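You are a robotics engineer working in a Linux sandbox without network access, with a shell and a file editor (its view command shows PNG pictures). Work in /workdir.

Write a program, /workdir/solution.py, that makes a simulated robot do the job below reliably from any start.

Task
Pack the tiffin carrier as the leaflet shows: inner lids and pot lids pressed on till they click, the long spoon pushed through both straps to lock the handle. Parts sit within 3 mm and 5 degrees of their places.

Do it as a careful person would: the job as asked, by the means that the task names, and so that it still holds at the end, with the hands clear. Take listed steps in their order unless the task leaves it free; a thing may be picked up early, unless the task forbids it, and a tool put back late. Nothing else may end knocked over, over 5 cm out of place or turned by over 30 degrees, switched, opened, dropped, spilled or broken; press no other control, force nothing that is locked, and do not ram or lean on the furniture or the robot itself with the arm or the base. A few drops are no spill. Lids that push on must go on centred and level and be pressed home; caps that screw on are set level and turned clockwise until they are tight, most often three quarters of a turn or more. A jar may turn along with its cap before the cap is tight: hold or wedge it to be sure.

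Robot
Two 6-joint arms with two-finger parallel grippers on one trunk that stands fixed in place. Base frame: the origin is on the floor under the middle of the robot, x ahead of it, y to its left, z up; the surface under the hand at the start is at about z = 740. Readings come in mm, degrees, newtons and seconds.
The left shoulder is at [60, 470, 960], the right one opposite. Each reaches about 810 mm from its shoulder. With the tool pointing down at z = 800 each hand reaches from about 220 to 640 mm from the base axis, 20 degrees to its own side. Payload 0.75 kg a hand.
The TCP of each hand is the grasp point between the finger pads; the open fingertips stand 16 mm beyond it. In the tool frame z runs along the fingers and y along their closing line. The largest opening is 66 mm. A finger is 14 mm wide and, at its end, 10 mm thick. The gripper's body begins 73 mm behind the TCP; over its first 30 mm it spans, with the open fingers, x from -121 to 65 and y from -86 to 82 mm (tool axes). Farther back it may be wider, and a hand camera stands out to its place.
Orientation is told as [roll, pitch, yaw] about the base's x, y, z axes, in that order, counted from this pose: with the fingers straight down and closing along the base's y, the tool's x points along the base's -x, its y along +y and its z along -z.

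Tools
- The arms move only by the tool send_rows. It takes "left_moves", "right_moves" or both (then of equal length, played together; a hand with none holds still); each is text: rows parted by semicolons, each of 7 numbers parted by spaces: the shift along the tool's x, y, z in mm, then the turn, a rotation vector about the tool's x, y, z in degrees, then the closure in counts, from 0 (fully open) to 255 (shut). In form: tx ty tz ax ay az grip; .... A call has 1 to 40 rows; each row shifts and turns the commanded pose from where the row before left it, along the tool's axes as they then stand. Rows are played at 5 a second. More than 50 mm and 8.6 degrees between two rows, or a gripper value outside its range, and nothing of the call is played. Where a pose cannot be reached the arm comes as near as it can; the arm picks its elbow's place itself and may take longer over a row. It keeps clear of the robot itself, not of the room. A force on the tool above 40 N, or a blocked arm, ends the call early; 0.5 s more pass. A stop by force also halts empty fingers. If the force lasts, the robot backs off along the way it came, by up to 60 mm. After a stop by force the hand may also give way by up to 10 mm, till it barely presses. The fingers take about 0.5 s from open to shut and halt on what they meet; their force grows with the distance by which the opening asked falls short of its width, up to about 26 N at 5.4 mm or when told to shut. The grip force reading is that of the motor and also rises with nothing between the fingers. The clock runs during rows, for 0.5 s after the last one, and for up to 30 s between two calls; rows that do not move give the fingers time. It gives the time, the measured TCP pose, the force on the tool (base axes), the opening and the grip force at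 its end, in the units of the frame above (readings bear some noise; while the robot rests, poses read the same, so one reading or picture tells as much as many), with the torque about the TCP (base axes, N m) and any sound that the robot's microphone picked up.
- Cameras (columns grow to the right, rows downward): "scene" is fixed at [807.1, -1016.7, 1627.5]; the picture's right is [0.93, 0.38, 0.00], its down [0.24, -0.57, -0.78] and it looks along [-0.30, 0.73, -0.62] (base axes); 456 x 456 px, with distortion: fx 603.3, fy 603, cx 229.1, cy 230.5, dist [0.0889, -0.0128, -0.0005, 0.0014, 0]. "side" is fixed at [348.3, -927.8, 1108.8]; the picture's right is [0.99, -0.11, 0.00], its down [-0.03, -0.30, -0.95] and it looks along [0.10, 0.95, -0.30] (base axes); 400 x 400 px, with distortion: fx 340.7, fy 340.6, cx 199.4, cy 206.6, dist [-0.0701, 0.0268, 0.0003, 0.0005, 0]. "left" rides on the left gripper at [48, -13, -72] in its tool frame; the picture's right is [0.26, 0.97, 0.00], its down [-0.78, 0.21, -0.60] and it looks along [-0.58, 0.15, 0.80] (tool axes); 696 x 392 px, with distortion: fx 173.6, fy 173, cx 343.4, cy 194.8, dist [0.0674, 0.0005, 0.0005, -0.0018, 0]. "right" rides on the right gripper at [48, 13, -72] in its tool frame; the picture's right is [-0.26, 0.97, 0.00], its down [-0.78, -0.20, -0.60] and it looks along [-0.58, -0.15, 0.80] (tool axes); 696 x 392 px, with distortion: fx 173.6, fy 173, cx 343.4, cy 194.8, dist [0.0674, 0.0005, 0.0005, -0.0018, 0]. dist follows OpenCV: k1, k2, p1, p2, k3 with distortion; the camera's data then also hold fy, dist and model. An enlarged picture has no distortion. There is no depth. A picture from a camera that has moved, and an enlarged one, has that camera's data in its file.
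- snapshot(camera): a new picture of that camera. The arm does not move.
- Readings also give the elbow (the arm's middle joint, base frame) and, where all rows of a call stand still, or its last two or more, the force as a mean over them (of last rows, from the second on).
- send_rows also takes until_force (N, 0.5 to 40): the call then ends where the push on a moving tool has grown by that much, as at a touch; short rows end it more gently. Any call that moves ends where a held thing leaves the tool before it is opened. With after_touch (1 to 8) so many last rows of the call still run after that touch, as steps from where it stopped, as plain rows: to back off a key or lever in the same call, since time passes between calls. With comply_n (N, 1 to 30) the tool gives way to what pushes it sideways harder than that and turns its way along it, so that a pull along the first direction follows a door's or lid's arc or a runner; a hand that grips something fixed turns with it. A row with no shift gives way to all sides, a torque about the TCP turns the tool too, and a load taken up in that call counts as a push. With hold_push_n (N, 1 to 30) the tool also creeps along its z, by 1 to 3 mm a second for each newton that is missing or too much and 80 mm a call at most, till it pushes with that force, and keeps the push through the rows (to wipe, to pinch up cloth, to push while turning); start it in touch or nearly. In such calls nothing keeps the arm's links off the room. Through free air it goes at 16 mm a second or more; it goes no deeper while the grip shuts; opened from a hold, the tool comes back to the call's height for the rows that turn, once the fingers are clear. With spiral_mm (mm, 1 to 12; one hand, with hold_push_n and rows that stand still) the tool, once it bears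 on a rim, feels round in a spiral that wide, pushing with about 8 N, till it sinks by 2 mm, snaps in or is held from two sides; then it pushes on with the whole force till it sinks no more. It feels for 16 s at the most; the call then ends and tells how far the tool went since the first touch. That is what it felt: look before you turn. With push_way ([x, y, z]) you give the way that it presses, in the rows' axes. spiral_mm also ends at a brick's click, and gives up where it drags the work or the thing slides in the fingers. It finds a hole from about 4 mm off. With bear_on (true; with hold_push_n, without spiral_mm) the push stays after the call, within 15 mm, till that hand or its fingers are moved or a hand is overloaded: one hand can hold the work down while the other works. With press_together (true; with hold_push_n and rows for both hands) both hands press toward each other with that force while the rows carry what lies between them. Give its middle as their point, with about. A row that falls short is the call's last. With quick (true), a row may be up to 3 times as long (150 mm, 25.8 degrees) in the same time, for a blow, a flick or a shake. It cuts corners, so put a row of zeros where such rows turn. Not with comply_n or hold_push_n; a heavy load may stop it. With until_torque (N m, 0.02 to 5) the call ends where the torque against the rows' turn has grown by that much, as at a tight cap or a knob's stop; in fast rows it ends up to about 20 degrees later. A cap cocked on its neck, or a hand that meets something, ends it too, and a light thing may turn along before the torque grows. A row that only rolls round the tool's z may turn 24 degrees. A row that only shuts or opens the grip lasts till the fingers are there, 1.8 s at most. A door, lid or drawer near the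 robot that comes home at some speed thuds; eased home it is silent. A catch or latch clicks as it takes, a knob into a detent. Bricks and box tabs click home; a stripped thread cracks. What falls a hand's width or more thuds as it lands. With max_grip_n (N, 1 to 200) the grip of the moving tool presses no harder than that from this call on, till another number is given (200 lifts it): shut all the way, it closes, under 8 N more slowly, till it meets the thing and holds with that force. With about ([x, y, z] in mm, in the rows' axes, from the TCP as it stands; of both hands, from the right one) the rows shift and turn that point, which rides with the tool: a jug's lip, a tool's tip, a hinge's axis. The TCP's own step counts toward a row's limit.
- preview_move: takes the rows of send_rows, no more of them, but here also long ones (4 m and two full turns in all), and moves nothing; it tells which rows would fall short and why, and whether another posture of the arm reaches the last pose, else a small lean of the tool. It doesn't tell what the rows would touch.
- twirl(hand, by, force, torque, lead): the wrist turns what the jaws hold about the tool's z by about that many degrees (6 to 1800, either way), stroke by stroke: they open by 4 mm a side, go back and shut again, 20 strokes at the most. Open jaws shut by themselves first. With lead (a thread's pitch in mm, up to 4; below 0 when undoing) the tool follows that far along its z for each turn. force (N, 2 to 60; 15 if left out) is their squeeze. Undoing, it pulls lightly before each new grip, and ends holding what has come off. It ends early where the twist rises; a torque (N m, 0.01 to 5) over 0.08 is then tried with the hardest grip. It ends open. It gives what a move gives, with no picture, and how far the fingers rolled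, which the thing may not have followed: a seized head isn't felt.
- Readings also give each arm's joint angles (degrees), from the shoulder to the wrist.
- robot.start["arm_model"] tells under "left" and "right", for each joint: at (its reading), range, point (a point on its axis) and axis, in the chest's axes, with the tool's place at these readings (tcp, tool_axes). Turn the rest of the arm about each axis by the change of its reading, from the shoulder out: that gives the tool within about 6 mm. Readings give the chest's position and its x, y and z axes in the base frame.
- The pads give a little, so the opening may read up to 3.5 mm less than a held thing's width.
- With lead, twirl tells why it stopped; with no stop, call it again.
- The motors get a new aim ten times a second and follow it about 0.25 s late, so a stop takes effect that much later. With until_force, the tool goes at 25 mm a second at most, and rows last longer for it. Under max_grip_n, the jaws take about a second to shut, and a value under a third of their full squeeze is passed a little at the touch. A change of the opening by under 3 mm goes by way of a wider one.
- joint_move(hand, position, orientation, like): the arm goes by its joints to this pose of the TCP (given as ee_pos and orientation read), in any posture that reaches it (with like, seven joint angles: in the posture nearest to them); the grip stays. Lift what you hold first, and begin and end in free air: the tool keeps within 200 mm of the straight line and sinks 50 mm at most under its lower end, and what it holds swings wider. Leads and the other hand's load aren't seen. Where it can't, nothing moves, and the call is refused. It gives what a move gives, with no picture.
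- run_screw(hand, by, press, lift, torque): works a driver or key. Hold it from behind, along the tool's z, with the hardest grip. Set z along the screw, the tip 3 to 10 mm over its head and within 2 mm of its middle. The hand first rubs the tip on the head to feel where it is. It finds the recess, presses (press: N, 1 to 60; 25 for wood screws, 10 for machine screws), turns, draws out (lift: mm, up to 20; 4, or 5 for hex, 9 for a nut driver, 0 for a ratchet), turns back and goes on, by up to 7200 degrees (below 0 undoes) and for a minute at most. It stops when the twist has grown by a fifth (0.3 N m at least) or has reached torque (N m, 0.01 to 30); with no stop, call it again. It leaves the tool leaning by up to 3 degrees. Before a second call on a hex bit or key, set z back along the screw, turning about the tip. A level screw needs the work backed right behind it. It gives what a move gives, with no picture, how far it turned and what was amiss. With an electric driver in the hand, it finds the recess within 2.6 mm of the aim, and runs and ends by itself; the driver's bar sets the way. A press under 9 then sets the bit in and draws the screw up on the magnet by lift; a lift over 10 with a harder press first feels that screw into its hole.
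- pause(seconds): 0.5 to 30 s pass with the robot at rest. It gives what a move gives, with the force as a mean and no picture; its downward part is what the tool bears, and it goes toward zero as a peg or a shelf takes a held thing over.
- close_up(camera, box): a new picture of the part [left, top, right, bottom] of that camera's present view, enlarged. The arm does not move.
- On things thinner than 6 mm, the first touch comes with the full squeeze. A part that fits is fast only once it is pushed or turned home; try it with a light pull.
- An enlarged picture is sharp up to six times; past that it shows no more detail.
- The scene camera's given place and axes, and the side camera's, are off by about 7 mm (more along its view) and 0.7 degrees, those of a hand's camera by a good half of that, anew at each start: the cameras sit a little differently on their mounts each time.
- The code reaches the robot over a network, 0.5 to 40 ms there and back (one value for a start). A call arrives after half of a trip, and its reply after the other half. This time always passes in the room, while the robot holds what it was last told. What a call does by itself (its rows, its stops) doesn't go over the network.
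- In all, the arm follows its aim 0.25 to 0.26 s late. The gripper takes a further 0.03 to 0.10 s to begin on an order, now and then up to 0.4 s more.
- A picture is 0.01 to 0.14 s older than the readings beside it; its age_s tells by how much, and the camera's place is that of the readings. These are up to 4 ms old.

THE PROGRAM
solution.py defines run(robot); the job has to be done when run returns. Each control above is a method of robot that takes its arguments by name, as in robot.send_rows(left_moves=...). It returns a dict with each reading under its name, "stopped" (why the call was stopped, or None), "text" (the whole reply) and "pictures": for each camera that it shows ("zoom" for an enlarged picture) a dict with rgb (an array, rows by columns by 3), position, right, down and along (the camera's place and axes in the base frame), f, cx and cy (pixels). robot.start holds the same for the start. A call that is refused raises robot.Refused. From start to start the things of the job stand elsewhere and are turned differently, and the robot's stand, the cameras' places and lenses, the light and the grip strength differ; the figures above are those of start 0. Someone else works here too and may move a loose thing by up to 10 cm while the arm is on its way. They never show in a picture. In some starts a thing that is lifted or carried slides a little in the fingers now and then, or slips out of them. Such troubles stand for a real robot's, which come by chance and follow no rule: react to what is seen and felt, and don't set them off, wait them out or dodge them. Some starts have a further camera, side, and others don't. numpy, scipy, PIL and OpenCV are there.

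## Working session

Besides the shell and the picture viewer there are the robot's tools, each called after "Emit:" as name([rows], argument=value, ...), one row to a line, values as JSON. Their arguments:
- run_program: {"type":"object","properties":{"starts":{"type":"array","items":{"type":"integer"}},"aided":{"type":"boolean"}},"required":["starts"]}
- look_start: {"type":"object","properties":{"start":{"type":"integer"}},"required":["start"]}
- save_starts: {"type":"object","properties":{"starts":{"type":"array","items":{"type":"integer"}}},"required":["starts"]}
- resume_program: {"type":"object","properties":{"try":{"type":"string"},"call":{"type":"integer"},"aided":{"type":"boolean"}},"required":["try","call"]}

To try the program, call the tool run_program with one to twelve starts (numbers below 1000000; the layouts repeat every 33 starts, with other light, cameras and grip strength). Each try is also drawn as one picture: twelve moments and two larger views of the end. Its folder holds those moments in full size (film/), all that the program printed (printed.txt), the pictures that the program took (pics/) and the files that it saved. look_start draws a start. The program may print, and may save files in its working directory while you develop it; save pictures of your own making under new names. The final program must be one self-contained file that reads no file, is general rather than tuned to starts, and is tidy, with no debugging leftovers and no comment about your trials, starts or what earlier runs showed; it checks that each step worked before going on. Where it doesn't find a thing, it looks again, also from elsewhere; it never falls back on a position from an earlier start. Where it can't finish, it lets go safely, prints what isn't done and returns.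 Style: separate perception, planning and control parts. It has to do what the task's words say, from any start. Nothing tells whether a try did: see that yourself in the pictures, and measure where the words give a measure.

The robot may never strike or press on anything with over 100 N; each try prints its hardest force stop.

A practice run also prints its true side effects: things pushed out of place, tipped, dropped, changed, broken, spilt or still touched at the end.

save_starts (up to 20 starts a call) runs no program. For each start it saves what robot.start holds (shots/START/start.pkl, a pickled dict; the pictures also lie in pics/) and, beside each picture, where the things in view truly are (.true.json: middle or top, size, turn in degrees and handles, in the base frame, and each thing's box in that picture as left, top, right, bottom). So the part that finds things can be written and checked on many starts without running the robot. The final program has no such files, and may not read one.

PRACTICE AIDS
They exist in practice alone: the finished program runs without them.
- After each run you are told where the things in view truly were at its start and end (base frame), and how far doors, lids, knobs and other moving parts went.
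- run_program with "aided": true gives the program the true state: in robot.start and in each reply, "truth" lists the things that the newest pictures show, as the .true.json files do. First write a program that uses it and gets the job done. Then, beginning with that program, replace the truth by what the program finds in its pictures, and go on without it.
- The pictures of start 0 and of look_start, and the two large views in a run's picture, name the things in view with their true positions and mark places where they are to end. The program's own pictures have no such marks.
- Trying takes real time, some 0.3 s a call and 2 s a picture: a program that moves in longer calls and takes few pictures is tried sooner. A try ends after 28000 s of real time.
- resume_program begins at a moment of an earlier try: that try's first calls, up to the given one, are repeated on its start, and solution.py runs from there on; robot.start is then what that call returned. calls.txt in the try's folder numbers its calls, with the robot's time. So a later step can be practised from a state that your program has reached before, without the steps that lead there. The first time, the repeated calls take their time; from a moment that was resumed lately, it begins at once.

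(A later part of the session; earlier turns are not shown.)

```bash
cd /workdir; cat src/g_job*
```

```text
# ======================================================================================
# Control: the job
# ======================================================================================

# The right hand's x, y, z, heading, tilt and lean (degrees); the left hand mirrors them.
PARKED = (310, -375, 1140, 65, 46, 0)
LOOKOUTS = [(320, -420, 1060, 0, 10, 0), (430, -430, 1060, 75, 20, 0), (520, -330, 1060, 60, 10, -15),
            (420, -170, 1060, 70, 25, 0), (330, -150, 1060, 0, 25, 0), (400, -200, 1060, -60, 0, 0),
            (500, -380, 1060, -40, 0, 20), (290, -330, 1080, 20, 0, -15)]
WIDE_OPEN = 66.0
ATTEMPTS = 12
SWINGS = rad([5, 10, 15, 20])
SELF_CENTRING = ("carrier lid", "handle", "spoon")
# Where to try again, in the frame's axes, when a thing doesn't go in.
NUDGES = np.array([(0, 0), (0, 0), (1.5, 0.8), (-1.5, -0.8), (-0.8, 1.5), (0.8, -1.5)])


def lookout(side, x, y, z, heading, tilt, lean):
    mirror = 1 if side == "right" else -1
    return shift(x, mirror * y, z) @ tool(*rad([mirror * heading, tilt, mirror * lean]))


class Hold:
    """A thing in a hand; `inside` is its pose in the tool's axes."""

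    def __init__(self, arm, thing, grasp):
        self.arm, self.thing, self.grasp = arm, thing, grasp
        self.inside, self.taken_from = inv(arm.pose) @ thing.pose, thing.pose

    @property
    def firm(self):
        return max(0.8, self.grasp.width - 5) < self.arm.width < self.grasp.width + 3.5

    @property
    def pose(self):
        return self.arm.pose @ self.inside

    def cloud(self):
        return apply(self.pose, self.thing.shape.cloud)

    def check(self):
        if not self.firm:
            raise Mishap(f"the {self.thing.name} is not in the fingers")

    def slips(self, hand):
        """Poses into which the thing may have swung about the fingers' closing line, or drooped and slid by its weight."""
        pinch = apply(hand, [0, 0, 8])
        droop = unit(np.cross(UP, self.thing.place - pinch))
        return [twist(np.r_[pinch - slide * UP, angle * axis]) @ shift(*-pinch) @ self.thing.pose
                for axis, slide in ((hand[:3, 1], 0), (-hand[:3, 1], 0), (droop, 0), (droop, 5)) for angle in SWINGS]

    def see(self, table, views, watches=(), play=1.0):
        """Brings the pose in the hand up to date, given the `play` that it has there; tells whether that pose holds."""
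        hand, spread = views[-1].tool(), np.repeat([1.5 * min(play, 1), 2 * play], 3)
        self.thing.pose = hand @ self.inside
        target = table.see(views, self.thing, spread, inv(self.inside)[:3, 3], watches, self.slips(hand) if play else ())
        self.inside = inv(hand) @ self.thing.pose
        return not (play and target.absent)

    def aim(self, seat, planned):
        """The tool's pose that has the thing on a seat, turned as in a planned pose of the tool."""
        turned = planned @ self.inside
        if self.thing.shape.turns:
            goal = min(seat @ self.thing.shape.symmetries(), key=lambda T: separation(T, turned)[1])
        else:
            goal = at(levelled(turned, seat), seat[:3, 3])
        return goal @ inv(self.inside)


class Job:
    def __init__(self, robot):
        self.link = Link(robot)
        self.arms = {side: Arm(self.link, side) for side in SHOULDER}
        self.steps, self.tried, self.reseated = leaflet(), [], 0
        self.table = self.scene = self.hold = None
        self.way_out = {side: [] for side in SHOULDER}

    @property
    def step(self):
        return self.steps[0]

    @property
    def seat(self):
        return seat_of(self.step, self.table.things)

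    @property
    def vessel(self):
        return called(self.table.things, self.step.closes)

    # ---- getting about ----

    def room(self):
        return Room([thing for thing in self.table.things if not (self.hold and thing is self.hold.thing)], self.table.board)

    def leave(self, arm):
        """Takes a hand back along the way by which it came close to something."""
        poses, self.way_out[arm.side] = self.way_out[arm.side], []
        if poses:
            arm.move(*poses, speed=12)

    def travel(self, arm, goal):
        self.leave(arm)
        load = (self.hold.thing.shape, self.hold.inside) if self.hold and self.hold.arm is arm else None
        poses = Router(self.room(), arm.side, arm.pose, goal, max(arm.width, 0), load).route()
        if poses is None:
            raise NoWay(f"there is no clear way for the {arm.side} hand")
        arm.move(*poses, speed=24 if load else 34)

    def park(self, arm):
        """Takes a hand out of the way, to where it watches the carrier."""
        parked = lookout(arm.side, *PARKED)
        self.leave(arm)
        try:
            if separation(arm.pose, parked)[0] > 30:
                self.travel(arm, parked)
        except NoWay:
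            arm.move(shift(z=60) @ arm.pose, speed=6)
            self.travel(arm, parked)
        if arm.closure:
            arm.grip(WIDE_OPEN)

    def take_hand(self, side):
        for arm in self.arms.values():
            if arm.side != side:
                self.park(arm)
        return self.arms[side]

    # ---- looking round ----

    def look_round(self, variant):
        """Pictures from high above the table; each variant takes them from other places."""
        views, aside = [], np.array([(0, 0, 0, 0, 0, 0), (25, 20, 0, 20, 0, 0), (15, -10, 0, -20, 5, 0)][variant])
        aside[2] = 40 * (self.step.kind in ("handle", "spoon"))
        for side in self.arms:
            arm, pictures, mounts = self.take_hand(side), [], []
            self.park(arm)
            for place in LOOKOUTS:
                arm.move(lookout(side, *(place + aside)))
                pictures.append(arm.snap())
                mounts.append(untwist(inv(self.link.tool(side) @ arm.model.told_mount) @ camera_pose(pictures[-1])))
            if self.table is None:
                arm.model.told_mount = arm.model.told_mount @ twist(np.median(mounts, axis=0))
            arm.move(lookout(side, *PARKED))
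            views += [View(picture, arm.model, WIDE_OPEN) for picture in pictures]
        return views

    def survey(self):
        """Finds everything, looking again from elsewhere while something is missing."""
        views, first = [], self.table is None
        for variant in range(3):
            views = views[-2 * len(LOOKOUTS):] + self.look_round(variant)
            if first:
                board = calibrate(views)
                self.table = Table(board.pose())
            missing = ["board"] if first and board.agreement < 0.55 else self.table.take_stock(views, self.step)
            if not missing:
                break
        if first and "board" not in missing:
            self.table.refine(views)
            picture = self.link.picture("scene", np.eye(4))
            self.scene = self.table.locate(Watch(picture, camera_pose(picture), views[-1:], doubt=3))
        return missing

    def watch(self, view, thing):
        """The idle hand's and the scene camera's pictures of a thing at the carrier, and of the hand that took a view of it."""
        idle, = (arm for arm in self.arms.values() if arm.model is not view.model)
        straps = self.table.frame.cloud()
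        points = np.r_[thing.cloud(), straps[straps[:, 2] > self.seat[2, 3] - 110]]
        picture = idle.snap(points)
        views = [view, View(picture, idle.model, idle.width)]
        return [Watch(picture, views[1].camera(), views), Watch(self.link.picture("scene", self.scene, points), self.scene, views)]

    def sight_carrier(self, views, thing, all_round=False):
        """Brings the carrier's pose up to date without the help of a thing at hand, or of a pot that moves with it.

        Returns the watches that show the carrier, if they are asked for or the hand's own views fail.
        """
        table, apart = self.table, [thing, *[self.vessel] * (thing.kind == "pot lid")]
        if not all_round and not table.see_carrier(views, *apart).absent:
            return []
        watches = [watch for watch in self.watch(views[-1], thing) if table.lines_up(watch, thing)]
        before = table.frame.pose
        if table.see_carrier(views, *apart).absent and not watches:
            raise Mishap("the carrier is not where it was")
        for watch in watches:
            watch.move(table.frame.pose @ inv(before))
        return watches

    # ---- taking and putting down ----

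    def approach(self, thing, plan):
        """Brings the open hand close to a thing and looks at it."""
        arm, grasp, way, table = self.take_hand(plan.side), plan.grasp, plan.pick_way, self.table
        planned = thing.pose
        self.leave(arm)
        arm.grip(grasp.free_at + 3 if thing.packed else grasp.open_to)
        self.travel(arm, shift(*way[0]) @ plan.pick)
        self.way_out[arm.side] = [arm.pose]
        lean = 0.5 if lean_of(thing.pose) < rad(2) or thing.kind == "spoon" else 3.0
        views, leeway = [], thing.shape.leeway(4, 2, lean, 2)
        if thing.packed:
            self.sight_carrier([arm.look()], thing)
        else:
            if len(self.tried) == 1 and table.gone(arm.look(), thing.place, 150):
                raise Mishap("something has been moved")
            views.append(arm.look(thing.cloud()))
            if table.see(views, thing, leeway).absent:
                raise Mishap(f"the {thing.name} is not where it was")
        closer = shifted(followed(plan.pick, planned, thing.pose)[None], [*(w for w in way[1:-1] if norm(w) > 32), 30 * unit(way[-2])])[0]
        self.way_out[arm.side] = [*closer[::-1], *self.way_out[arm.side]]
        arm.move(*closer, speed=10)
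        if not thing.packed and not table.see([*views, arm.look(thing.cloud())], thing, leeway).found:
            raise Mishap(f"the {thing.name} is not where it was")

    def pick(self, thing, plan, planned):
        """Grasps a thing, which had the `planned` pose when the plan was made."""
        arm, grasping = self.arms[plan.side], followed(plan.pick, planned, thing.pose)
        arm.glide(self.room().grounded(grasping[None])[0], unit(plan.pick_way[-2]), (22, 14, 8, 4, 0))
        arm.grip(0)
        self.hold = Hold(arm, thing, plan.grasp)
        self.hold.check()

    def lift(self):
        """Lifts the held thing a little, and sets it back if it doesn't rise or hangs askew; tells whether it is still held."""
        hold, arm = self.hold, self.hold.arm
        begun, grasped = arm.pose, hold.inside
        self.way_out[arm.side] = [shift(z=LIFT) @ begun]
        for height, speed in ((14, 4), (LIFT, 8)):
            arm.move(shift(z=height) @ begun, speed=speed)
            hold.check()
        risen = hold.see(self.table, [arm.look(hold.cloud())], play=2) and arm.pose[2, 3] > begun[2, 3] + LIFT / 2
        if not risen or lean_of(inv(grasped) @ hold.inside) > rad(11 + 4 * (len(self.tried) - 1)):
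            arm.move(begun, speed=6)
            self.release(hold.taken_from)
            return False
        self.way_out[arm.side] = []
        return True

    def carry(self, seat, ways, plan):
        """Carries the held thing to the start of a way to its seat; returns the tool's pose there and the way."""
        hold, arm = self.hold, self.hold.arm
        options = place_options(self.room(), arm.side, seat, hold.thing, inv(hold.inside), hold.grasp.free_at, ways)
        best = np.argmax(options.ratings - 0.5 * np.abs(inverse(arm.side, options.poses)[:, 5] - arm.joints[5]))
        place, way = options.poses[best], options.ways[best]
        if options.ratings[best] < UNREACHABLE / 2:
            place, way = hold.aim(seat, plan.place), plan.place_way
        self.travel(arm, shift(*way[0]) @ place)
        hold.check()
        self.way_out[arm.side] = [arm.pose]
        return place, way

    def release(self, seat=None):
        """Opens the fingers; what they held then lies level with the seat, if it has one."""
        hold, self.hold = self.hold, None
        if seat is not None:
            hold.thing.pose = settled(hold.pose, seat)
        hold.arm.relax()
        hold.arm.grip(hold.grasp.free_at)

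    def put_down(self, spot, plan):
        hold, arm = self.hold, self.hold.arm
        place, way = self.carry(spot, [FROM_ABOVE], plan)
        hold.see(self.table, [arm.look(hold.cloud())])
        place = hold.aim(spot, place)
        arm.move(shift(z=12) @ place, speed=10)
        arm.glide(place, UP, (8, 4))
        arm.bear(place, 4)
        self.release(spot)
        self.leave(arm)

    # ---- packing ----

    def align(self, place, all_round=False, play=1.0):
        """Looks at the held thing and the carrier; returns the tool's pose that seats the thing."""
        hold, arm, table, vessel = self.hold, self.hold.arm, self.table, self.vessel
        hold.check()
        hold.thing.pose = hold.pose
        views = [arm.look(), arm.look(np.r_[hold.cloud(), apply(self.seat, hold.thing.shape.cloud)])]
        if not hold.see(table, views, self.sight_carrier(views, hold.thing, all_round), play):
            raise Mishap(f"the {hold.thing.name} does not show as it was held")
        if vessel and not vessel.closed:
            table.see(views, vessel, vessel.shape.leeway(1.5, 0.3, 0.2, 0))
        return hold.aim(self.seat, place)

    def enter(self, place, way):
        """Brings the held thing in between the straps, till it is over its seat."""
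        arm, over = self.hold.arm, way[0][2] * UP
        near = over + 35 * unit(way[0] - over)
        if self.step.kind != "handle":
            arm.move(shift(*near) @ place, speed=12)
            place = self.align(place, all_round=True)
            arm.move(shift(*near) @ place)
        self.way_out[arm.side] = [shift(*over) @ place, shift(*way[0]) @ place]
        arm.move(shift(*over) @ place, speed=4)
        return place

    def lower(self, place, way):
        """Lowers the held thing onto its seat; where it doesn't go in, the hand rises and tries a little aside."""
        arm = self.hold.arm
        closing = self.vessel is not None and not self.vessel.closed
        put = self.slip_on if self.step.kind == "handle" else self.press_home if closing else self.set_down
        hover = 11 + (STRAP_TOP - self.step.seat[2, 3] if self.step.kind == "handle" else 4)
        for nudge in NUDGES:
            self.way_out[arm.side] = [shift(z=way[0][2]) @ place, shift(*way[0]) @ place]
            if arm.pose[2, 3] < place[2, 3] + hover - 4:
                arm.move(at(arm.pose, [*arm.pose[:2, 3], place[2, 3] + hover]), speed=4)
            arm.move(shift(z=hover) @ place, speed=6)
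            place = self.align(place, all_round=True)
            if put(shift(*self.table.frame.pose[:3, :2] @ nudge) @ place):
                return
        raise Mishap(f"the {self.step.name} doesn't go in")

    def set_down(self, goal):
        """Sets the held thing down, again while it lands beside the goal; tells whether it got all the way down."""
        hold, arm, aim = self.hold, self.hold.arm, goal
        for again in range(4):
            if again:
                arm.move(shift(z=13) @ aim, speed=4)
            arm.glide(aim, UP, (10, 7, 4))
            arm.bear(aim, 2.5)
            miss = (hold.pose - goal @ hold.inside)[:3, 3]
            if norm(miss[:2]) < 0.9:
                break
            aim = shift(*np.clip(-0.4 * miss[:2], -1, 1)) @ aim
        hold.check()
        return miss[2] < 7

    def press_home(self, goal):
        """Presses ever harder on the held lid; tells whether it clicked. A pot that was pushed aside is set right."""
        arm, self.link.sounds = self.hold.arm, ""
        try:
            arm.glide(goal, UP, (11, 8, 5))
            for force in (5, 9, 13, 17):
                if "snap" not in self.link.sounds:
                    arm.bear(goal, force)
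        finally:
            self.vessel.closed = "snap" in self.link.sounds
        arm.relax()
        if self.vessel.closed and self.step.kind == "pot lid":
            goal = self.align(goal)
            if 1.2 < norm((arm.pose - goal)[:2, 3]) < 5:
                arm.move(shift(z=13) @ arm.pose, speed=4)
                self.set_down(self.align(goal))
        return self.vessel.closed

    def slip_on(self, goal):
        """Lowers the handle over the straps; tells whether it got down. While it rests on them, it is drawn lightly to and fro."""
        arm, top, along = self.hold.arm, STRAP_TOP - self.step.seat[2, 3], self.table.frame.pose[:3, 0]
        arm.glide(goal, UP, top + np.array([8, 5, 2.5]))
        for sweep in (0, 0, 1.5, 3, 1.5, 0, -1.5, -3, -4.5, -2, 0, 2, 4.5):
            arm.bear(shift(*sweep * along + (top - 6) * UP) @ goal)
            if arm.pose[2, 3] < goal[2, 3] + top - 3.5:
                break
        return arm.sink(shift(*sweep * along / 2) @ goal, top - 9) < 7

    def thread(self, place, way):
        """Pushes the spoon through the straps, aiming anew before each hole and checking that it went through."""
        arm, back = self.hold.arm, unit(way[0])
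        self.way_out[arm.side] = [shift(*way[0]) @ place]
        for strap in (STRAP_AT, -STRAP_AT):
            if (arm.pose - place)[:3, 3] @ back > strap - SPOON_HOME - SPOON_TIP - 6:
                place = self.pierce(place, back, strap)
        arm.glide(shift(z=-1) @ place, back, (2.5, 0))
        self.way_out[arm.side] = [shift(z=60) @ place]

    def pierce(self, place, back, strap):
        """Passes the spoon's tip through the hole of the strap that stands so far from the frame's middle.

        Between the straps the shaft shows badly, so there its pose in the hand is only looked at again after a miss.
        """
        arm, touch, begun = self.hold.arm, strap + 1.5 - SPOON_HOME - SPOON_TIP, self.table.frame.place
        pushes = [(12, 9, 6, 2), (-2, -6), (-11,)] + [(-17, -23)] * (strap > 0)
        for again, nudge in enumerate(1.5 * NUDGES):
            arm.move(shift(*back * (touch + 20)) @ place, speed=6)
            arm.glide(place, back, [touch + 15])
            place = self.align(place, all_round=True, play=1 if again or strap > 0 else 0)
            if norm(self.table.frame.place - begun) > 16:
                break
            if self.slides_in(shift(*self.table.frame.pose[:3, 1:3] @ nudge + back * touch) @ place, back, pushes):
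                return place
        raise Mishap("the spoon doesn't go through the strap")

    def slides_in(self, touching, back, pushes):
        """Pushes the spoon on past the pose in which it would touch a strap, unless the carrier gives way or holds it up."""
        arm, spoon, handle = self.hold.arm, self.hold.thing, called(self.table.things, "handle")
        before, marks = self.watch(arm.look(), spoon), apply(handle.pose, handle.shape.edges[:, :3])
        for distances in pushes:
            arm.glide(touching, back, distances)
            held_up = (arm.pose - touching)[:3, 3] @ back - distances[-1]
            if max(held_up - 1, 0) + gone_along(before, self.watch(arm.look(), spoon), marks, -back) > 2.7:
                return False
        return True

    def insert(self, plan, again):
        """Brings the held thing to its seat, or sets it there again, and lets go of it."""
        thing, way = self.hold.thing, plan.pick_way
        if again:
            place = self.hold.aim(self.seat, plan.pick)
        else:
            place, way = self.carry(self.seat, entry_ways(self.step, self.table.frame.pose), plan)
            place = self.align(place, all_round=self.step.kind == "spoon")
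        if self.step.kind == "spoon":
            self.thread(place, way)
        else:
            self.lower(place if again else self.enter(place, way), way)
        thing.name, thing.packed = self.step.name, True
        self.release(self.seat)

    def sits(self, thing, arm):
        """Looks at the step's thing on the carrier; tells whether it sits as it should, more leniently each time."""
        table, vessel = self.table, self.vessel
        closed = vessel is not None and vessel.closed
        views, leeway = [arm.look(), arm.look(thing.cloud())], thing.shape.leeway(3, *((0.7, 0.3) if closed else (2, 2)), 2)
        target = table.see(views, thing, leeway, watches=self.sight_carrier(views, thing, all_round=True))
        if closed and thing.kind == "inner lid":
            thing.pose = settled(vessel.pose, self.seat)
            return True
        if target.absent or not (target.found or thing.kind in SELF_CENTRING):
            raise Mishap(f"the {thing.name} does not show on the carrier")
        off = inv(self.seat) @ thing.pose
        if abs(off[2, 3]) > 5 or (lean_of(off) > rad(3.5) and thing.kind != "spoon"):
            return False
        if thing.kind != "handle":
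            thing.pose = settled(thing.pose, self.seat)
        if closed:
            vessel.pose = settled(thing.pose, vessel.pose)
        slack = (4.5 if thing.kind == "handle" else 1.6) + 0.12 * self.reseated**2
        return stray_of(self.step, table.things) < slack and closed == (vessel is not None)

    def attempt(self):
        """Brings the step's thing one transfer nearer to its seat; tells whether it sits there."""
        step, things, board = self.step, self.table.things, self.table.board
        thing = called(things, step.name) or thing_for(step, things)
        if thing is None:
            raise Mishap(f"the {step.name} was not found")
        transfer = (not thing.packed and clearing(things, board, self.steps)) or transfer_for(step, thing, things, board, self.tried)
        thing, plan = transfer.thing, transfer.plan
        if plan.side is None:
            raise Mishap(f"no hand can bring the {step.name} to its place")
        self.tried.append((plan.side, plan.grasp))
        arm, planned = self.arms[plan.side], thing.pose
        self.approach(thing, plan)
        if thing.packed and self.sits(thing, arm):
            return True
        again, thing.packed = thing.packed, False
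        self.reseated += again
        self.pick(thing, plan, planned)
        if not again and not self.lift():
            return False
        if transfer.spot is not None:
            self.put_down(transfer.spot, plan)
            self.tried.pop()
            return False
        self.insert(plan, again)
        arm.move(self.way_out[arm.side].pop(0), speed=8)
        return self.sits(thing, arm)

    # ---- setbacks and the whole ----

    def set_free(self, seat):
        """Lowers the held thing straight down till it is borne, and opens the fingers."""
        hold = self.hold
        height = hold.pose[2, 3] - seat[2, 3]
        hold.arm.sink(shift(z=-height) @ hold.arm.pose, height)
        self.release(seat)

    def put_aside(self):
        """Puts the held thing on the first safe spot to which there is a way."""
        hold = self.hold
        self.leave(hold.arm)
        hold.thing.pose = hold.pose
        planner = Planner(self.table.things, self.table.board, hold.thing)
        for transfer in planner.safe_spots(hold.arm.side, hold.grasp, hold.arm.pose, hold.taken_from[:3, 3]):
            with suppress(NoWay):
                return self.put_down(transfer.spot, transfer.plan)
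        raise Mishap(f"there is no free spot for the {hold.thing.name}")

    def let_go(self):
        """Puts down what is still held, on its seat if it is there already, and takes the hands out of the way."""
        hold = self.hold
        if hold and not hold.firm:
            self.release()
        elif hold and (separation(hold.pose, self.seat)[0] < 8 or (self.vessel and self.vessel.closed)):
            hold.thing.name, hold.thing.packed = self.step.name, True
            self.set_free(self.seat)
        elif hold:
            self.put_aside()
        for arm in self.arms.values():
            self.park(arm)

    def pack(self):
        """Does the step at hand; after a mishap it puts down what it holds and looks round anew."""
        lost, self.tried, self.reseated = False, [], 0
        thing = called(self.table.things, self.step.name)
        if thing and thing.closed and stray_of(self.step, self.table.things) < 2.2:
            return True
        for _ in range(ATTEMPTS):
            try:
                if lost:
                    self.let_go()
                    self.survey()
                    lost = False
                if self.attempt():
                    return True
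            except Exception as mishap:
                print(f"{self.step.name}: {mishap}")
                lost = True
        return False

    def withdraw(self):
        """Ends with the hands empty and clear."""
        for last_resort in (False, False, True):
            try:
                if last_resort and self.hold:
                    self.set_free(self.table.board)
                return self.let_go()
            except Exception as mishap:
                print(mishap)

    def run(self):
        for arm in self.arms.values():
            arm.move(at(arm.pose, [*arm.pose[:2, 3], 1075]), lookout(arm.side, *PARKED))
        missing = self.survey()
        if {"board", "frame"} & set(missing):
            raise Mishap("not found: " + ", ".join(missing))
        while self.steps and self.pack():
            self.steps.pop(0)
        self.withdraw()


def run(robot):
    job = Job(robot)
    try:
        job.run()
    except Exception as mishap:
        print(mishap)
    print("Not packed: " + ", ".join(dict.fromkeys(step.name for step in job.steps)) if job.steps else "The carrier is packed.")
```

```bash
cd /workdir; cat src/e_planning.py
```

```text
# ======================================================================================
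# Planning
# ======================================================================================

JOINT_LOW = rad([-120, -95, 36, -120, 18, -163])
JOINT_HIGH = rad([120, 67, 165, 120, 118, 163])
AMPLE, ROUTE_ROOM = 14.0, 24.0
CRUISE, LOAD_CRUISE = BOARD_TOP + 58, BOARD_TOP + 6
UNREACHABLE, ROOMY_PICK, GOOD_PLAN, FINE_PLAN = -99.0, 8.0, 15.0, 23.0
BETWEEN_ARMS = np.array([350.0, 0.0, BOARD_TOP])


def joint_margin(side, poses):
    """How far inside their limits the joints stay, in degrees."""
    q = inverse(side, poses)
    return deg(np.minimum(q - JOINT_LOW, JOINT_HIGH - q)).min(-1)


def nearest_to_hulls(poses, cloud, hulls, limit):
    """For each pose of the hulls, the distance to the cloud, up to a limit."""
    nearest = np.full(len(poses), limit)
    corners = np.concatenate([hull.corners for hull in hulls])
    low, high = corners.min(0) - limit, corners.max(0) + limit
    middles = poses[:, :3, :3] @ ((low + high) / 2) + poses[:, :3, 3]
    reach = norm(high - low) / 2
    cloud = cloud[((cloud > middles.min(0) - reach) & (cloud < middles.max(0) + reach)).all(1)]
    local = (cloud.astype(np.float32) - poses[:, None, :3, 3].astype(np.float32)) @ poses[:, :3, :3].astype(np.float32)
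    which, index = np.nonzero(((local > low) & (local < high)).all(2))
    if len(which):
        np.minimum.at(nearest, which, np.min([hull.distance(local[which, index]) for hull in hulls], axis=0))
    return nearest


def least(poses, hulls, way=(0, 0, 1)):
    """For each pose of the hulls, their least coordinate along a way."""
    corners = np.concatenate([hull.corners for hull in hulls])
    return (np.array(way) @ poses[:, :3, :3] @ corners.T).min(1) + poses[:, :3, 3] @ way


def surroundings(board):
    """Points that fence off the leaflet behind the board, the basin beside it and the robot's stand."""
    length, depth = BOARD_HALF
    behind = box(span(-length - 40, length + 40, 14), [depth + 28], span(-10, 270, 14))
    behind[:, 1] += 0.4 * (behind[:, 2] + 10)
    beside = box(span(-length - 160, -length - 25, 14), span(-depth, depth + 100, 14), [75])
    return np.r_[apply(board, np.r_[behind, beside]), box([110, 150], span(-600, 600, 20), [833])]


class Room:
    """Answers how much room a hand, and what it holds, has among the things."""

    def __init__(self, things, board, touched=None):
        self.cloud = np.concatenate([thing.cloud() for thing in things if thing is not touched] + [surroundings(board)])
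        self.all = self.cloud if touched is None else np.concatenate([self.cloud, touched.cloud()])
        self.board, self.plan_view = board, cKDTree(self.cloud[:, :2])
        self.tall = self.cloud[self.cloud[:, 2] > BOARD_TOP + 80][::3]
        self.wall = max(board[1, 3] + BOARD_HALF[0] + 215, SHOULDER["left"][1] + 95)

    def over_ground(self, poses):
        """How high the fingertips are over the board, or beside it over the table."""
        on_board = (np.abs(apply(inv(self.board), poses[:, :3, 3])[:, :2]) < BOARD_HALF - 12).all(1)
        return least(poses, [jaws_hull(30)]) - np.where(on_board, BOARD_TOP, TABLE_TOP)

    def grounded(self, poses):
        """Tool poses, raised a little where the fingertips would otherwise be in the ground."""
        return shifted(poses, np.clip(1 - self.over_ground(poses), 0, 12)[:, None, None] * UP)[:, 0]

    def for_hand(self, side, poses, opening, limit=AMPLE, slack=0.0):
        """Clearance at each pose; the fingers may touch the thing that is to be touched."""
        room = np.full(len(poses), UNREACHABLE)
        ok = joint_margin(side, poses) > -slack
        if ok.any():
            T, fingers, body = poses[ok], [jaws_hull(round(opening))], body_hulls(side)
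            room[ok] = np.min([nearest_to_hulls(T, self.cloud, fingers, limit), nearest_to_hulls(T, self.all, body, limit),
                               least(T, body) - BOARD_TOP, 8 * self.over_ground(T),
                               least(T, body, (0, -1, 0)) + self.wall, self.for_forearm(side, T)], axis=0)
        return room

    def for_forearm(self, side, poses):
        wrist, elbow = wrist_of(poses)[:, None], elbow_of(side, inverse(side, poses))[:, None]
        f = np.clip(((self.tall - wrist) * (elbow - wrist)).sum(2) / FOREARM**2, 0, 1)
        nearest = norm(self.tall - wrist - f[..., None] * (elbow - wrist), axis=2).min(1)
        return np.minimum(nearest, self.wall - np.maximum(wrist, elbow)[:, 0, 1]) - 45

    def for_thing(self, shape, poses, limit=AMPLE):
        return nearest_to_hulls(poses, self.cloud, shape.hulls, limit)

    def peril(self, shape, places):
        """How bad a thing's fall from some places would be: from high up, onto others or off the board."""
        gaps = self.plan_view.query(places[:, :2])[0] - shape.radius
        inside = (BOARD_HALF - np.abs(apply(inv(self.board), places)[:, :2])).min(1) - shape.radius / 2
        return np.minimum((places[:, 2] - BOARD_TOP) / 40, 3)**2 + 4 * np.clip(1 - np.minimum(gaps, inside) / 15, 0, 1)


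def merit(side, room, poses):
    """Rates ways (last axis) by their least clearance and by how easy they are on the arm."""
    q = inverse(side, poses)
    strain = np.maximum(0, 62 - deg(q[..., 2])).max(-1) / 8 + np.maximum(0, 35 - deg(q[..., 4])).max(-1) / 8
    tightest = room.min(-1)
    ease = 6 * np.log(np.maximum(tightest, -1) + 1.3) + 3 * np.minimum(tightest + 1, 0)
    return np.where(tightest > -5, ease - strain - 0.4 * q[..., -1, 5]**2, UNREACHABLE)


BACK_OFF, LIFT = 80.0, 38.0
FROM_ABOVE = np.outer([LIFT, 20, 0], UP)
# How far beside its seat and how high over it a thing begins its way in.
ENTRIES = {"tier": (130, 30), "carrier lid": (130, 28), "inner lid": (130, 38), "pot": (115, 64), "pot lid": (115, 44),
           "handle": (65, 42)}


def entry_ways(step, frame):
    """The ways of a thing to its seat, as shifts from the seat in the base frame.

    The spoon comes along the straps' line, the handle from any side, and all else across that line, and then down.
    """
    along, across = upright(frame)[:3, :2].T
    if step.kind == "spoon":
        return [np.outer([175, 130, 80, 40, 0], along)]
    aside, rise = ENTRIES[step.kind]
    rise = max(rise, 50 - step.seat[2, 3]) * UP
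    sides = [across, -across] + [along, -along] * (step.kind == "handle")
    return [np.r_[np.outer([1, 0.8, 0.63, 0.48, 0.35, 0.23, 0.11, 0], aside * side) + rise, np.outer([0.6, 0.3, 0], rise)]
            for side in sides]


def shifted(poses, way):
    """Each pose moved by each shift of a way, or of a way of its own."""
    out = np.repeat(poses[:, None], np.shape(way)[-2], axis=1)
    out[..., :3, 3] += way
    return out


@dataclass
class Options:
    """A hand's poses for each turn of a thing, with their ratings and the ways that lead to them."""
    poses: np.ndarray
    ratings: np.ndarray
    ways: np.ndarray


def pick_options(room, side, lying_at, shape, grasp):
    """Options to take a thing from the table: in along the fingers or else from above, and out upwards."""
    meant = lying_at @ shape.symmetries() @ grasp.pose
    grasped, above = room.grounded(meant), np.outer([55, LIFT, 20, 0], UP)
    along = -np.array([BACK_OFF, 45, 20, 0])[:, None] * grasped[:, None, :3, 2]
    poses = np.concatenate([shifted(grasped, above[:-1]), shifted(grasped, along)], axis=1)
    clearance = room.for_hand(side, poses.reshape(-1, 4, 4), grasp.open_to).reshape(poses.shape[:2])
    slanting, steep = (merit(side, clearance[:, way], poses[:, way]) for way in ([1, 2, 3, 4, 5, 6], [0, 1, 2, 6]))
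    ratings = np.maximum(slanting, steep - 4) - 0.8 * (grasped - meant)[:, 2, 3]
    return Options(meant, ratings, np.where((steep - 4 > slanting)[:, None, None], above, along))


def place_options(room, side, seat, thing, hold, opening, ways):
    """Options to bring a thing to a seat, by a way that starts near it; the hold is the tool's pose in the thing's axes."""
    seated, starts = seat @ thing.shape.symmetries() @ hold, shifted(seat[None], [way[0] for way in ways])[0]
    distances = norm(starts[:, :3, 3] - thing.place, axis=1)
    drawbacks = (AMPLE - room.for_thing(thing.shape, starts)) / 2 + (distances - distances.min()) / 60
    ratings = []
    for way, drawback in zip(ways, drawbacks):
        poses = shifted(seated, way)
        clearance = room.for_hand(side, poses.reshape(-1, 4, 4), opening).reshape(poses.shape[:2])
        ratings.append(merit(side, clearance, poses) - drawback)
    return Options(seated, np.max(ratings, axis=0), np.array(ways)[np.argmax(ratings, axis=0)])


@dataclass
class Plan:
    """Takes a thing to a seat with one hand; `pick` and `place` are the tool's poses."""
    rating: float = UNREACHABLE
    side: str = None
    grasp: Grasp = None
    pick: np.ndarray = None
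    pick_way: np.ndarray = None
    place: np.ndarray = None
    place_way: np.ndarray = None


@dataclass
class Transfer:
    """Takes a thing to a spot on the board, or without one to its seat."""
    thing: Thing
    plan: Plan
    spot: np.ndarray = None


def best_plan(picks, places):
    """The best match of pick options, keyed by (side, grasp), with the options that `places` gives for these."""
    best = Plan()
    for (side, grasp), pick in picks.items():
        if pick.ratings.max() > UNREACHABLE / 2:
            place = places(side, grasp)
            swing = np.abs(inverse(side, pick.poses)[:, None, 5] - inverse(side, place.poses)[None, :, 5])
            weaker, stronger = (f(pick.ratings[:, None], place.ratings) for f in (np.minimum, np.maximum))
            total = np.where(weaker > UNREACHABLE / 2, 1.2 * weaker + 0.8 * stronger - grasp.cost - 0.5 * swing, UNREACHABLE)
            i, j = np.unravel_index(total.argmax(), total.shape)
            if total[i, j] > best.rating:
                best = Plan(total[i, j], side, grasp, pick.poses[i], pick.ways[i], place.poses[j], place.ways[j])
    return best


class Planner:
    """Plans the transfers of one thing among the others as they lie; a (side, grasp) that was `tried` is rated lower."""

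    def __init__(self, things, board, thing, tried=()):
        self.others, self.board, self.thing = [other for other in things if other is not thing], board, thing
        self.room, self.tried = Room(things, board, thing), tried
        self.holds = list(itertools.product(SHOULDER, thing.shape.grasps))

    def picks(self, lying_at):
        thing = replace(self.thing, pose=lying_at)
        room = Room(self.others + [thing], self.board, thing)
        return {(side, grasp): pick_options(room, side, lying_at, thing.shape, grasp) for side, grasp in self.holds}

    def picks_in_carrier(self, ways):
        return {(side, grasp): place_options(self.room, side, self.thing.pose, self.thing, grasp.pose,
                                             grasp.free_at + 3, ways) for side, grasp in self.holds}

    def places(self, seat, ways):
        @lru_cache(maxsize=None)
        def options(side, grasp):
            found = place_options(self.room, side, seat, self.thing, grasp.pose, grasp.free_at, ways)
            return replace(found, ratings=found.ratings - 2 * self.tried.count((side, grasp)))
        return options

    def free_spots(self, near, count, apart=55):
        """Poses on the board with room around them, spread out and close to a place."""
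        half = BOARD_HALF - self.thing.shape.radius - 10
        spots = apply(self.board, box(span(-half[0], half[0], 10), span(-half[1], half[1], 10), [0]))
        clutter = cKDTree(np.concatenate([other.cloud()[:, :2] for other in self.others]))
        gaps = clutter.query(spots[:, :2])[0] - self.thing.shape.radius
        for other in self.others:
            gaps[norm((spots - other.place)[:, :2], axis=1) < other.shape.cloud[:, 1].max()] = 0
        worth, chosen = np.where(gaps > 12, 3 * np.minimum(gaps, 25) - norm(spots - near, axis=1), -np.inf), []
        while len(chosen) < count and np.isfinite(worth.max()):
            chosen.append(spots[worth.argmax()])
            worth[norm(spots - chosen[-1], axis=1) < apart] = -np.inf
        lift = max(0, -self.thing.shape.cloud[:, 2].min())
        return [shift(*spot + lift * UP) @ turn("z", yaw_of(self.thing.pose)) for spot in chosen]

    def relay(self, later, onward):
        """The best stop on the board, rated by the worse of the two transfers.

        `later` is the planner for the second transfer, and `onward` gives its place options.
        """
        picks, best = self.picks(self.thing.pose), Transfer(self.thing, Plan())
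        for spot in self.free_spots(BETWEEN_ARMS, 12, 28) + self.free_spots(called(self.others, "frame").place, 8):
            first = best_plan(picks, self.places(spot, [FROM_ABOVE]))
            if first.rating > best.plan.rating:
                first.rating = min(first.rating, best_plan(later.picks(spot), onward).rating)
                best = max(best, Transfer(self.thing, first, spot), key=lambda transfer: transfer.plan.rating)
            if best.plan.rating > FINE_PLAN:
                break
        return best

    def safe_spots(self, side, grasp, hand, near):
        """Transfers of the held thing to the spoon's rest and to free spots near a place, the best first."""
        rests = [other.pose @ T @ SPOON_ON_REST for other in self.others for T in other.shape.symmetries()
                 if (self.thing.kind, other.kind) == ("spoon", "rest")]
        here = {(side, grasp): Options(hand[None], np.zeros(1), [None])}
        for spots in (rests, self.free_spots(near, 4), self.free_spots(self.thing.place, 16)):
            transfers = [Transfer(self.thing, best_plan(here, self.places(spot, [FROM_ABOVE])), spot) for spot in spots]
            yield from sorted((t for t in transfers if t.plan.side), key=lambda t: -t.plan.rating)[:3]


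def seat_of(step, things):
    """A step's seat. A lid goes where its vessel is; all else shares a little of the stray of the tier that it goes into."""
    frame, seat = called(things, "frame").pose, step.seat.copy()
    packed = {thing.name: thing for thing in things if thing.packed}
    if step.closes in packed and not packed[step.closes].closed:
        seat[:2, 3] = apply(inv(frame), packed[step.closes].place)[:2]
    elif step.into in packed:
        seat[:2, 3] += 0.3 * apply(inv(frame), packed[step.into].place)[:2]
    return frame @ seat


def stray_of(step, things):
    """How far a step's thing is beside its place in the frame or, less strictly, in the tier; the holes guide the spoon."""
    thing, tier = (apply(inv(called(things, "frame").pose), called(things, name).place)[:2] for name in (step.name, step.into))
    off = (thing - step.seat[:2, 3]) / [1, 3 if step.kind == "spoon" else 1]
    return max(norm(off), norm(off - tier) - 0.5)


def thing_for(step, things):
    """Of like things, the one nearest to the frame goes first."""
    fitting = [thing for thing in things if not thing.packed and thing.name in (step.name, step.kind)]
    return min(fitting, key=lambda thing: norm(thing.place - called(things, "frame").place), default=None)


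def to_seat(planner, step, things):
    return planner.places(seat_of(step, things), entry_ways(step, called(things, "frame").pose))


def stages(things, steps):
    """Each step with its thing, and with all things as they will stand when its turn comes."""
    for step in steps:
        thing = thing_for(step, things)
        if thing is not None:
            yield step, thing, things
            things = [replace(other, pose=seat_of(step, things), packed=True) if other is thing else other for other in things]


def clearing(things, board, steps):
    """The transfer to a free spot of a thing that the growing stack would put out of reach, if there is one.

    A poor transfer is put off while the thing will be easier to take at a later stage.
    """
    def ease(thing, among):
        return max(pick.ratings.max() for pick in Planner(among, board, thing).picks(thing.pose).values())

    ahead = list(stages(things, steps))
    for k, (step, thing, then) in enumerate(ahead):
        if k and norm((thing.place - called(things, "frame").place)[:2]) < 260 and ease(thing, then) < ROOMY_PICK:
            later = Planner(then, board, thing)
            onward = to_seat(later, step, then)
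            transfer = Planner(things, board, thing).relay(later, onward)
            if transfer.plan.rating > GOOD_PLAN:
                return transfer
            if (transfer.plan.rating > best_plan(later.picks(thing.pose), onward).rating + 4
                    and all(ease(thing, among) < ease(thing, things) + 1 for _, _, among in ahead[1:k])):
                return transfer
    return None


def transfer_for(step, thing, things, board, tried):
    """The next transfer of a step's thing: to its seat, or to a spot from which it gets there more safely."""
    planner = Planner(things, board, thing, tried)
    onward = to_seat(planner, step, things)
    if thing.packed:
        return Transfer(thing, best_plan(planner.picks_in_carrier(entry_ways(step, called(things, "frame").pose)), onward))
    direct = Transfer(thing, best_plan(planner.picks(thing.pose), onward))
    if direct.plan.rating < GOOD_PLAN:
        relay = planner.relay(planner, onward)
        if relay.plan.rating > direct.plan.rating + 4:
            return relay
    return direct


class Router:
    """Finds a clear way between two tool poses by growing two trees of moves towards each other.

    An empty hand moves by its joints. A `load` (a shape and its pose in the tool's axes) is kept
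    level: the hand only shifts and turns about the vertical, and keeps it low over free board where it can.
    """

    def __init__(self, room, side, A, B, opening, load=None):
        self.room, self.side, self.opening, self.load = room, side, opening, load
        self.random, self.slack = np.random.default_rng(0), 2 - min(joint_margin(side, A), 0)
        if load is None:
            self.scale = np.array([500, 500, 400, 200, 200, 100.0])
            self.ends = inverse(side, np.array([A, B])) * self.scale
            self.low, self.high = JOINT_LOW * self.scale, JOINT_HIGH * self.scale
        else:
            x, y, z, w = Rotation.from_matrix(B[:3, :3] @ A[:3, :3].T).as_quat()
            change = inverse(side, B) - inverse(side, A)
            expected = change[0] - change[5] - 0.5 * change[3]
            swing = expected + wrap(2 * np.arctan2(z, w) - expected)
            self.attitudes = A, turn("z", -swing) @ B
            self.ends = np.array([[*A[:3, 3], 0, 0], [*B[:3, 3], 120 * swing, 30]])
            self.low = self.ends.min(0) - [150, 150, 0, 120, 0]
            self.low[2] = A[2, 3] - least((A @ load[1])[None], load[0].hulls)[0] + LOAD_CRUISE + ROUTE_ROOM
            self.high = self.ends.max(0) + [100, 150, 150, 120, 0]
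        self.end_rooms, self.wanted = self.clearances(self.poses(self.ends)), ROUTE_ROOM

    def poses(self, states):
        if self.load is None:
            return forward(self.side, states / self.scale)
        T = turn("z", states[:, 3] / 120) @ blend(*self.attitudes, states[:, 4] / 30)
        T[:, :3, 3] = states[:, :3]
        return T

    def clearances(self, poses):
        """For each pose, the hand's room, the room of its load, and the height to spare."""
        room = self.room.for_hand(self.side, poses, self.opening, ROUTE_ROOM, self.slack)
        if self.load is None:
            return np.c_[room, poses[:, 2, 3] - CRUISE]
        shape, carried = self.load[0], poses @ self.load[1]
        return np.c_[room, self.room.for_thing(shape, carried, ROUTE_ROOM), least(carried, shape.hulls) - LOAD_CRUISE]

    def stretch(self, a, b):
        """The states from a towards b, as far as they are clear, and whether they reach b.

        Near an end of the route, each clearance may be as small as it is there.
        """
        states = np.linspace(a, b, int(norm(b - a) / 16) + 2)
        away = norm(states[:, None] - self.ends, axis=2)[..., None]
        growth = np.maximum(0.12, (self.wanted - self.end_rooms) / 130) * self.wanted / ROUTE_ROOM
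        needed = np.minimum(self.wanted, (self.end_rooms + growth * away).min(1)) - 2
        for i in range(1, len(states), 10):
            blocked = (self.clearances(self.poses(states[i:i + 10])) < needed[i:i + 10]).any(1)
            if blocked.any():
                return states[:i + blocked.argmax()], False
        return states, True

    def search(self):
        trees = [[[end]] for end in self.ends]
        for attempt in range(400):
            near = self.ends[0] + self.random.random() * (self.ends[1] - self.ends[0])
            aim = near + self.random.normal(size=len(near)) * min(60 + 4 * attempt, 250)
            aim = self.ends[1] if attempt == 0 else np.clip(aim, self.low, self.high)
            branches = {}
            for k in (attempt % 2, 1 - attempt % 2):
                branch = min(trees[k], key=lambda path: norm(path[-1] - aim))
                states, arrived = self.stretch(branch[-1], aim)
                aim = states[-1] if arrived else states[max(len(states) - 2, 0)]
                branches[k] = branch + [aim]
                trees[k].append(branches[k])
            if arrived:
                return branches[0] + branches[1][::-1][1:]
        return None

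    @staticmethod
    def sampled(path):
        return np.concatenate([path[:1], *(np.linspace(a, b, int(norm(b - a) / 10) + 2)[1:] for a, b in zip(path[:-1], path[1:]))])

    def cost(self, path):
        states = self.sampled(path)
        weights = np.ones(len(states))
        if self.load is not None:
            weights += self.room.peril(self.load[0], (self.poses(states) @ self.load[1])[:, :3, 3])
        return norm(np.diff(states, axis=0), axis=1) @ (weights[1:] + weights[:-1]) / 2 + 6 * len(path)

    def detour(self, a, b):
        """A random way from a to b: straight, or for a load often with a corner, which is often a low one."""
        if self.load is None or self.random.random() < 0.25:
            return [a, b]
        corner = a + self.random.uniform(0, 1) * (b - a) + self.random.normal(size=5) * self.random.uniform(0, 70) * [1, 1, 0.5, 0.3, 0]
        corner[2] = self.low[2] if self.random.random() < 0.5 else max(corner[2], self.low[2])
        return [a, corner, b]

    def improve(self, path):
        """Replaces random stretches of a path by cheaper ones."""
        cost = self.cost(path)
        for _ in range(40 if self.load is None else 500):
            along = np.r_[0, np.cumsum(norm(np.diff(path, axis=0), axis=1) + 1e-6)]
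            cut = np.sort(np.clip(self.random.uniform(-0.2, 1.2, 2), 0, 1)) * along[-1]
            way = self.detour(*(np.array([np.interp(s, along, c) for c in np.transpose(path)]) for s in cut))
            other = [p for p, s in zip(path, along) if s < cut[0]] + way + [p for p, s in zip(path, along) if s > cut[1]]
            other_cost = self.cost(other)
            if other_cost < cost - 1 and all(self.stretch(a, b)[1] for a, b in zip(way[:-1], way[1:])):
                path, cost = other, other_cost
        return path

    def route(self):
        """The tool's poses along the way, with its corners rounded, or None if there is none."""
        if self.end_rooms[:, 0].min() <= UNREACHABLE:
            return None
        path = self.search()
        if path is None:
            self.wanted = ROUTE_ROOM / 2
            path = self.search()
        if path is None:
            return None
        states = self.sampled(self.improve(path))
        for _ in range(2):
            states[1:-1] = (states[:-2] + 2 * states[1:-1] + states[2:]) / 4
        return self.poses(states[1:])
```

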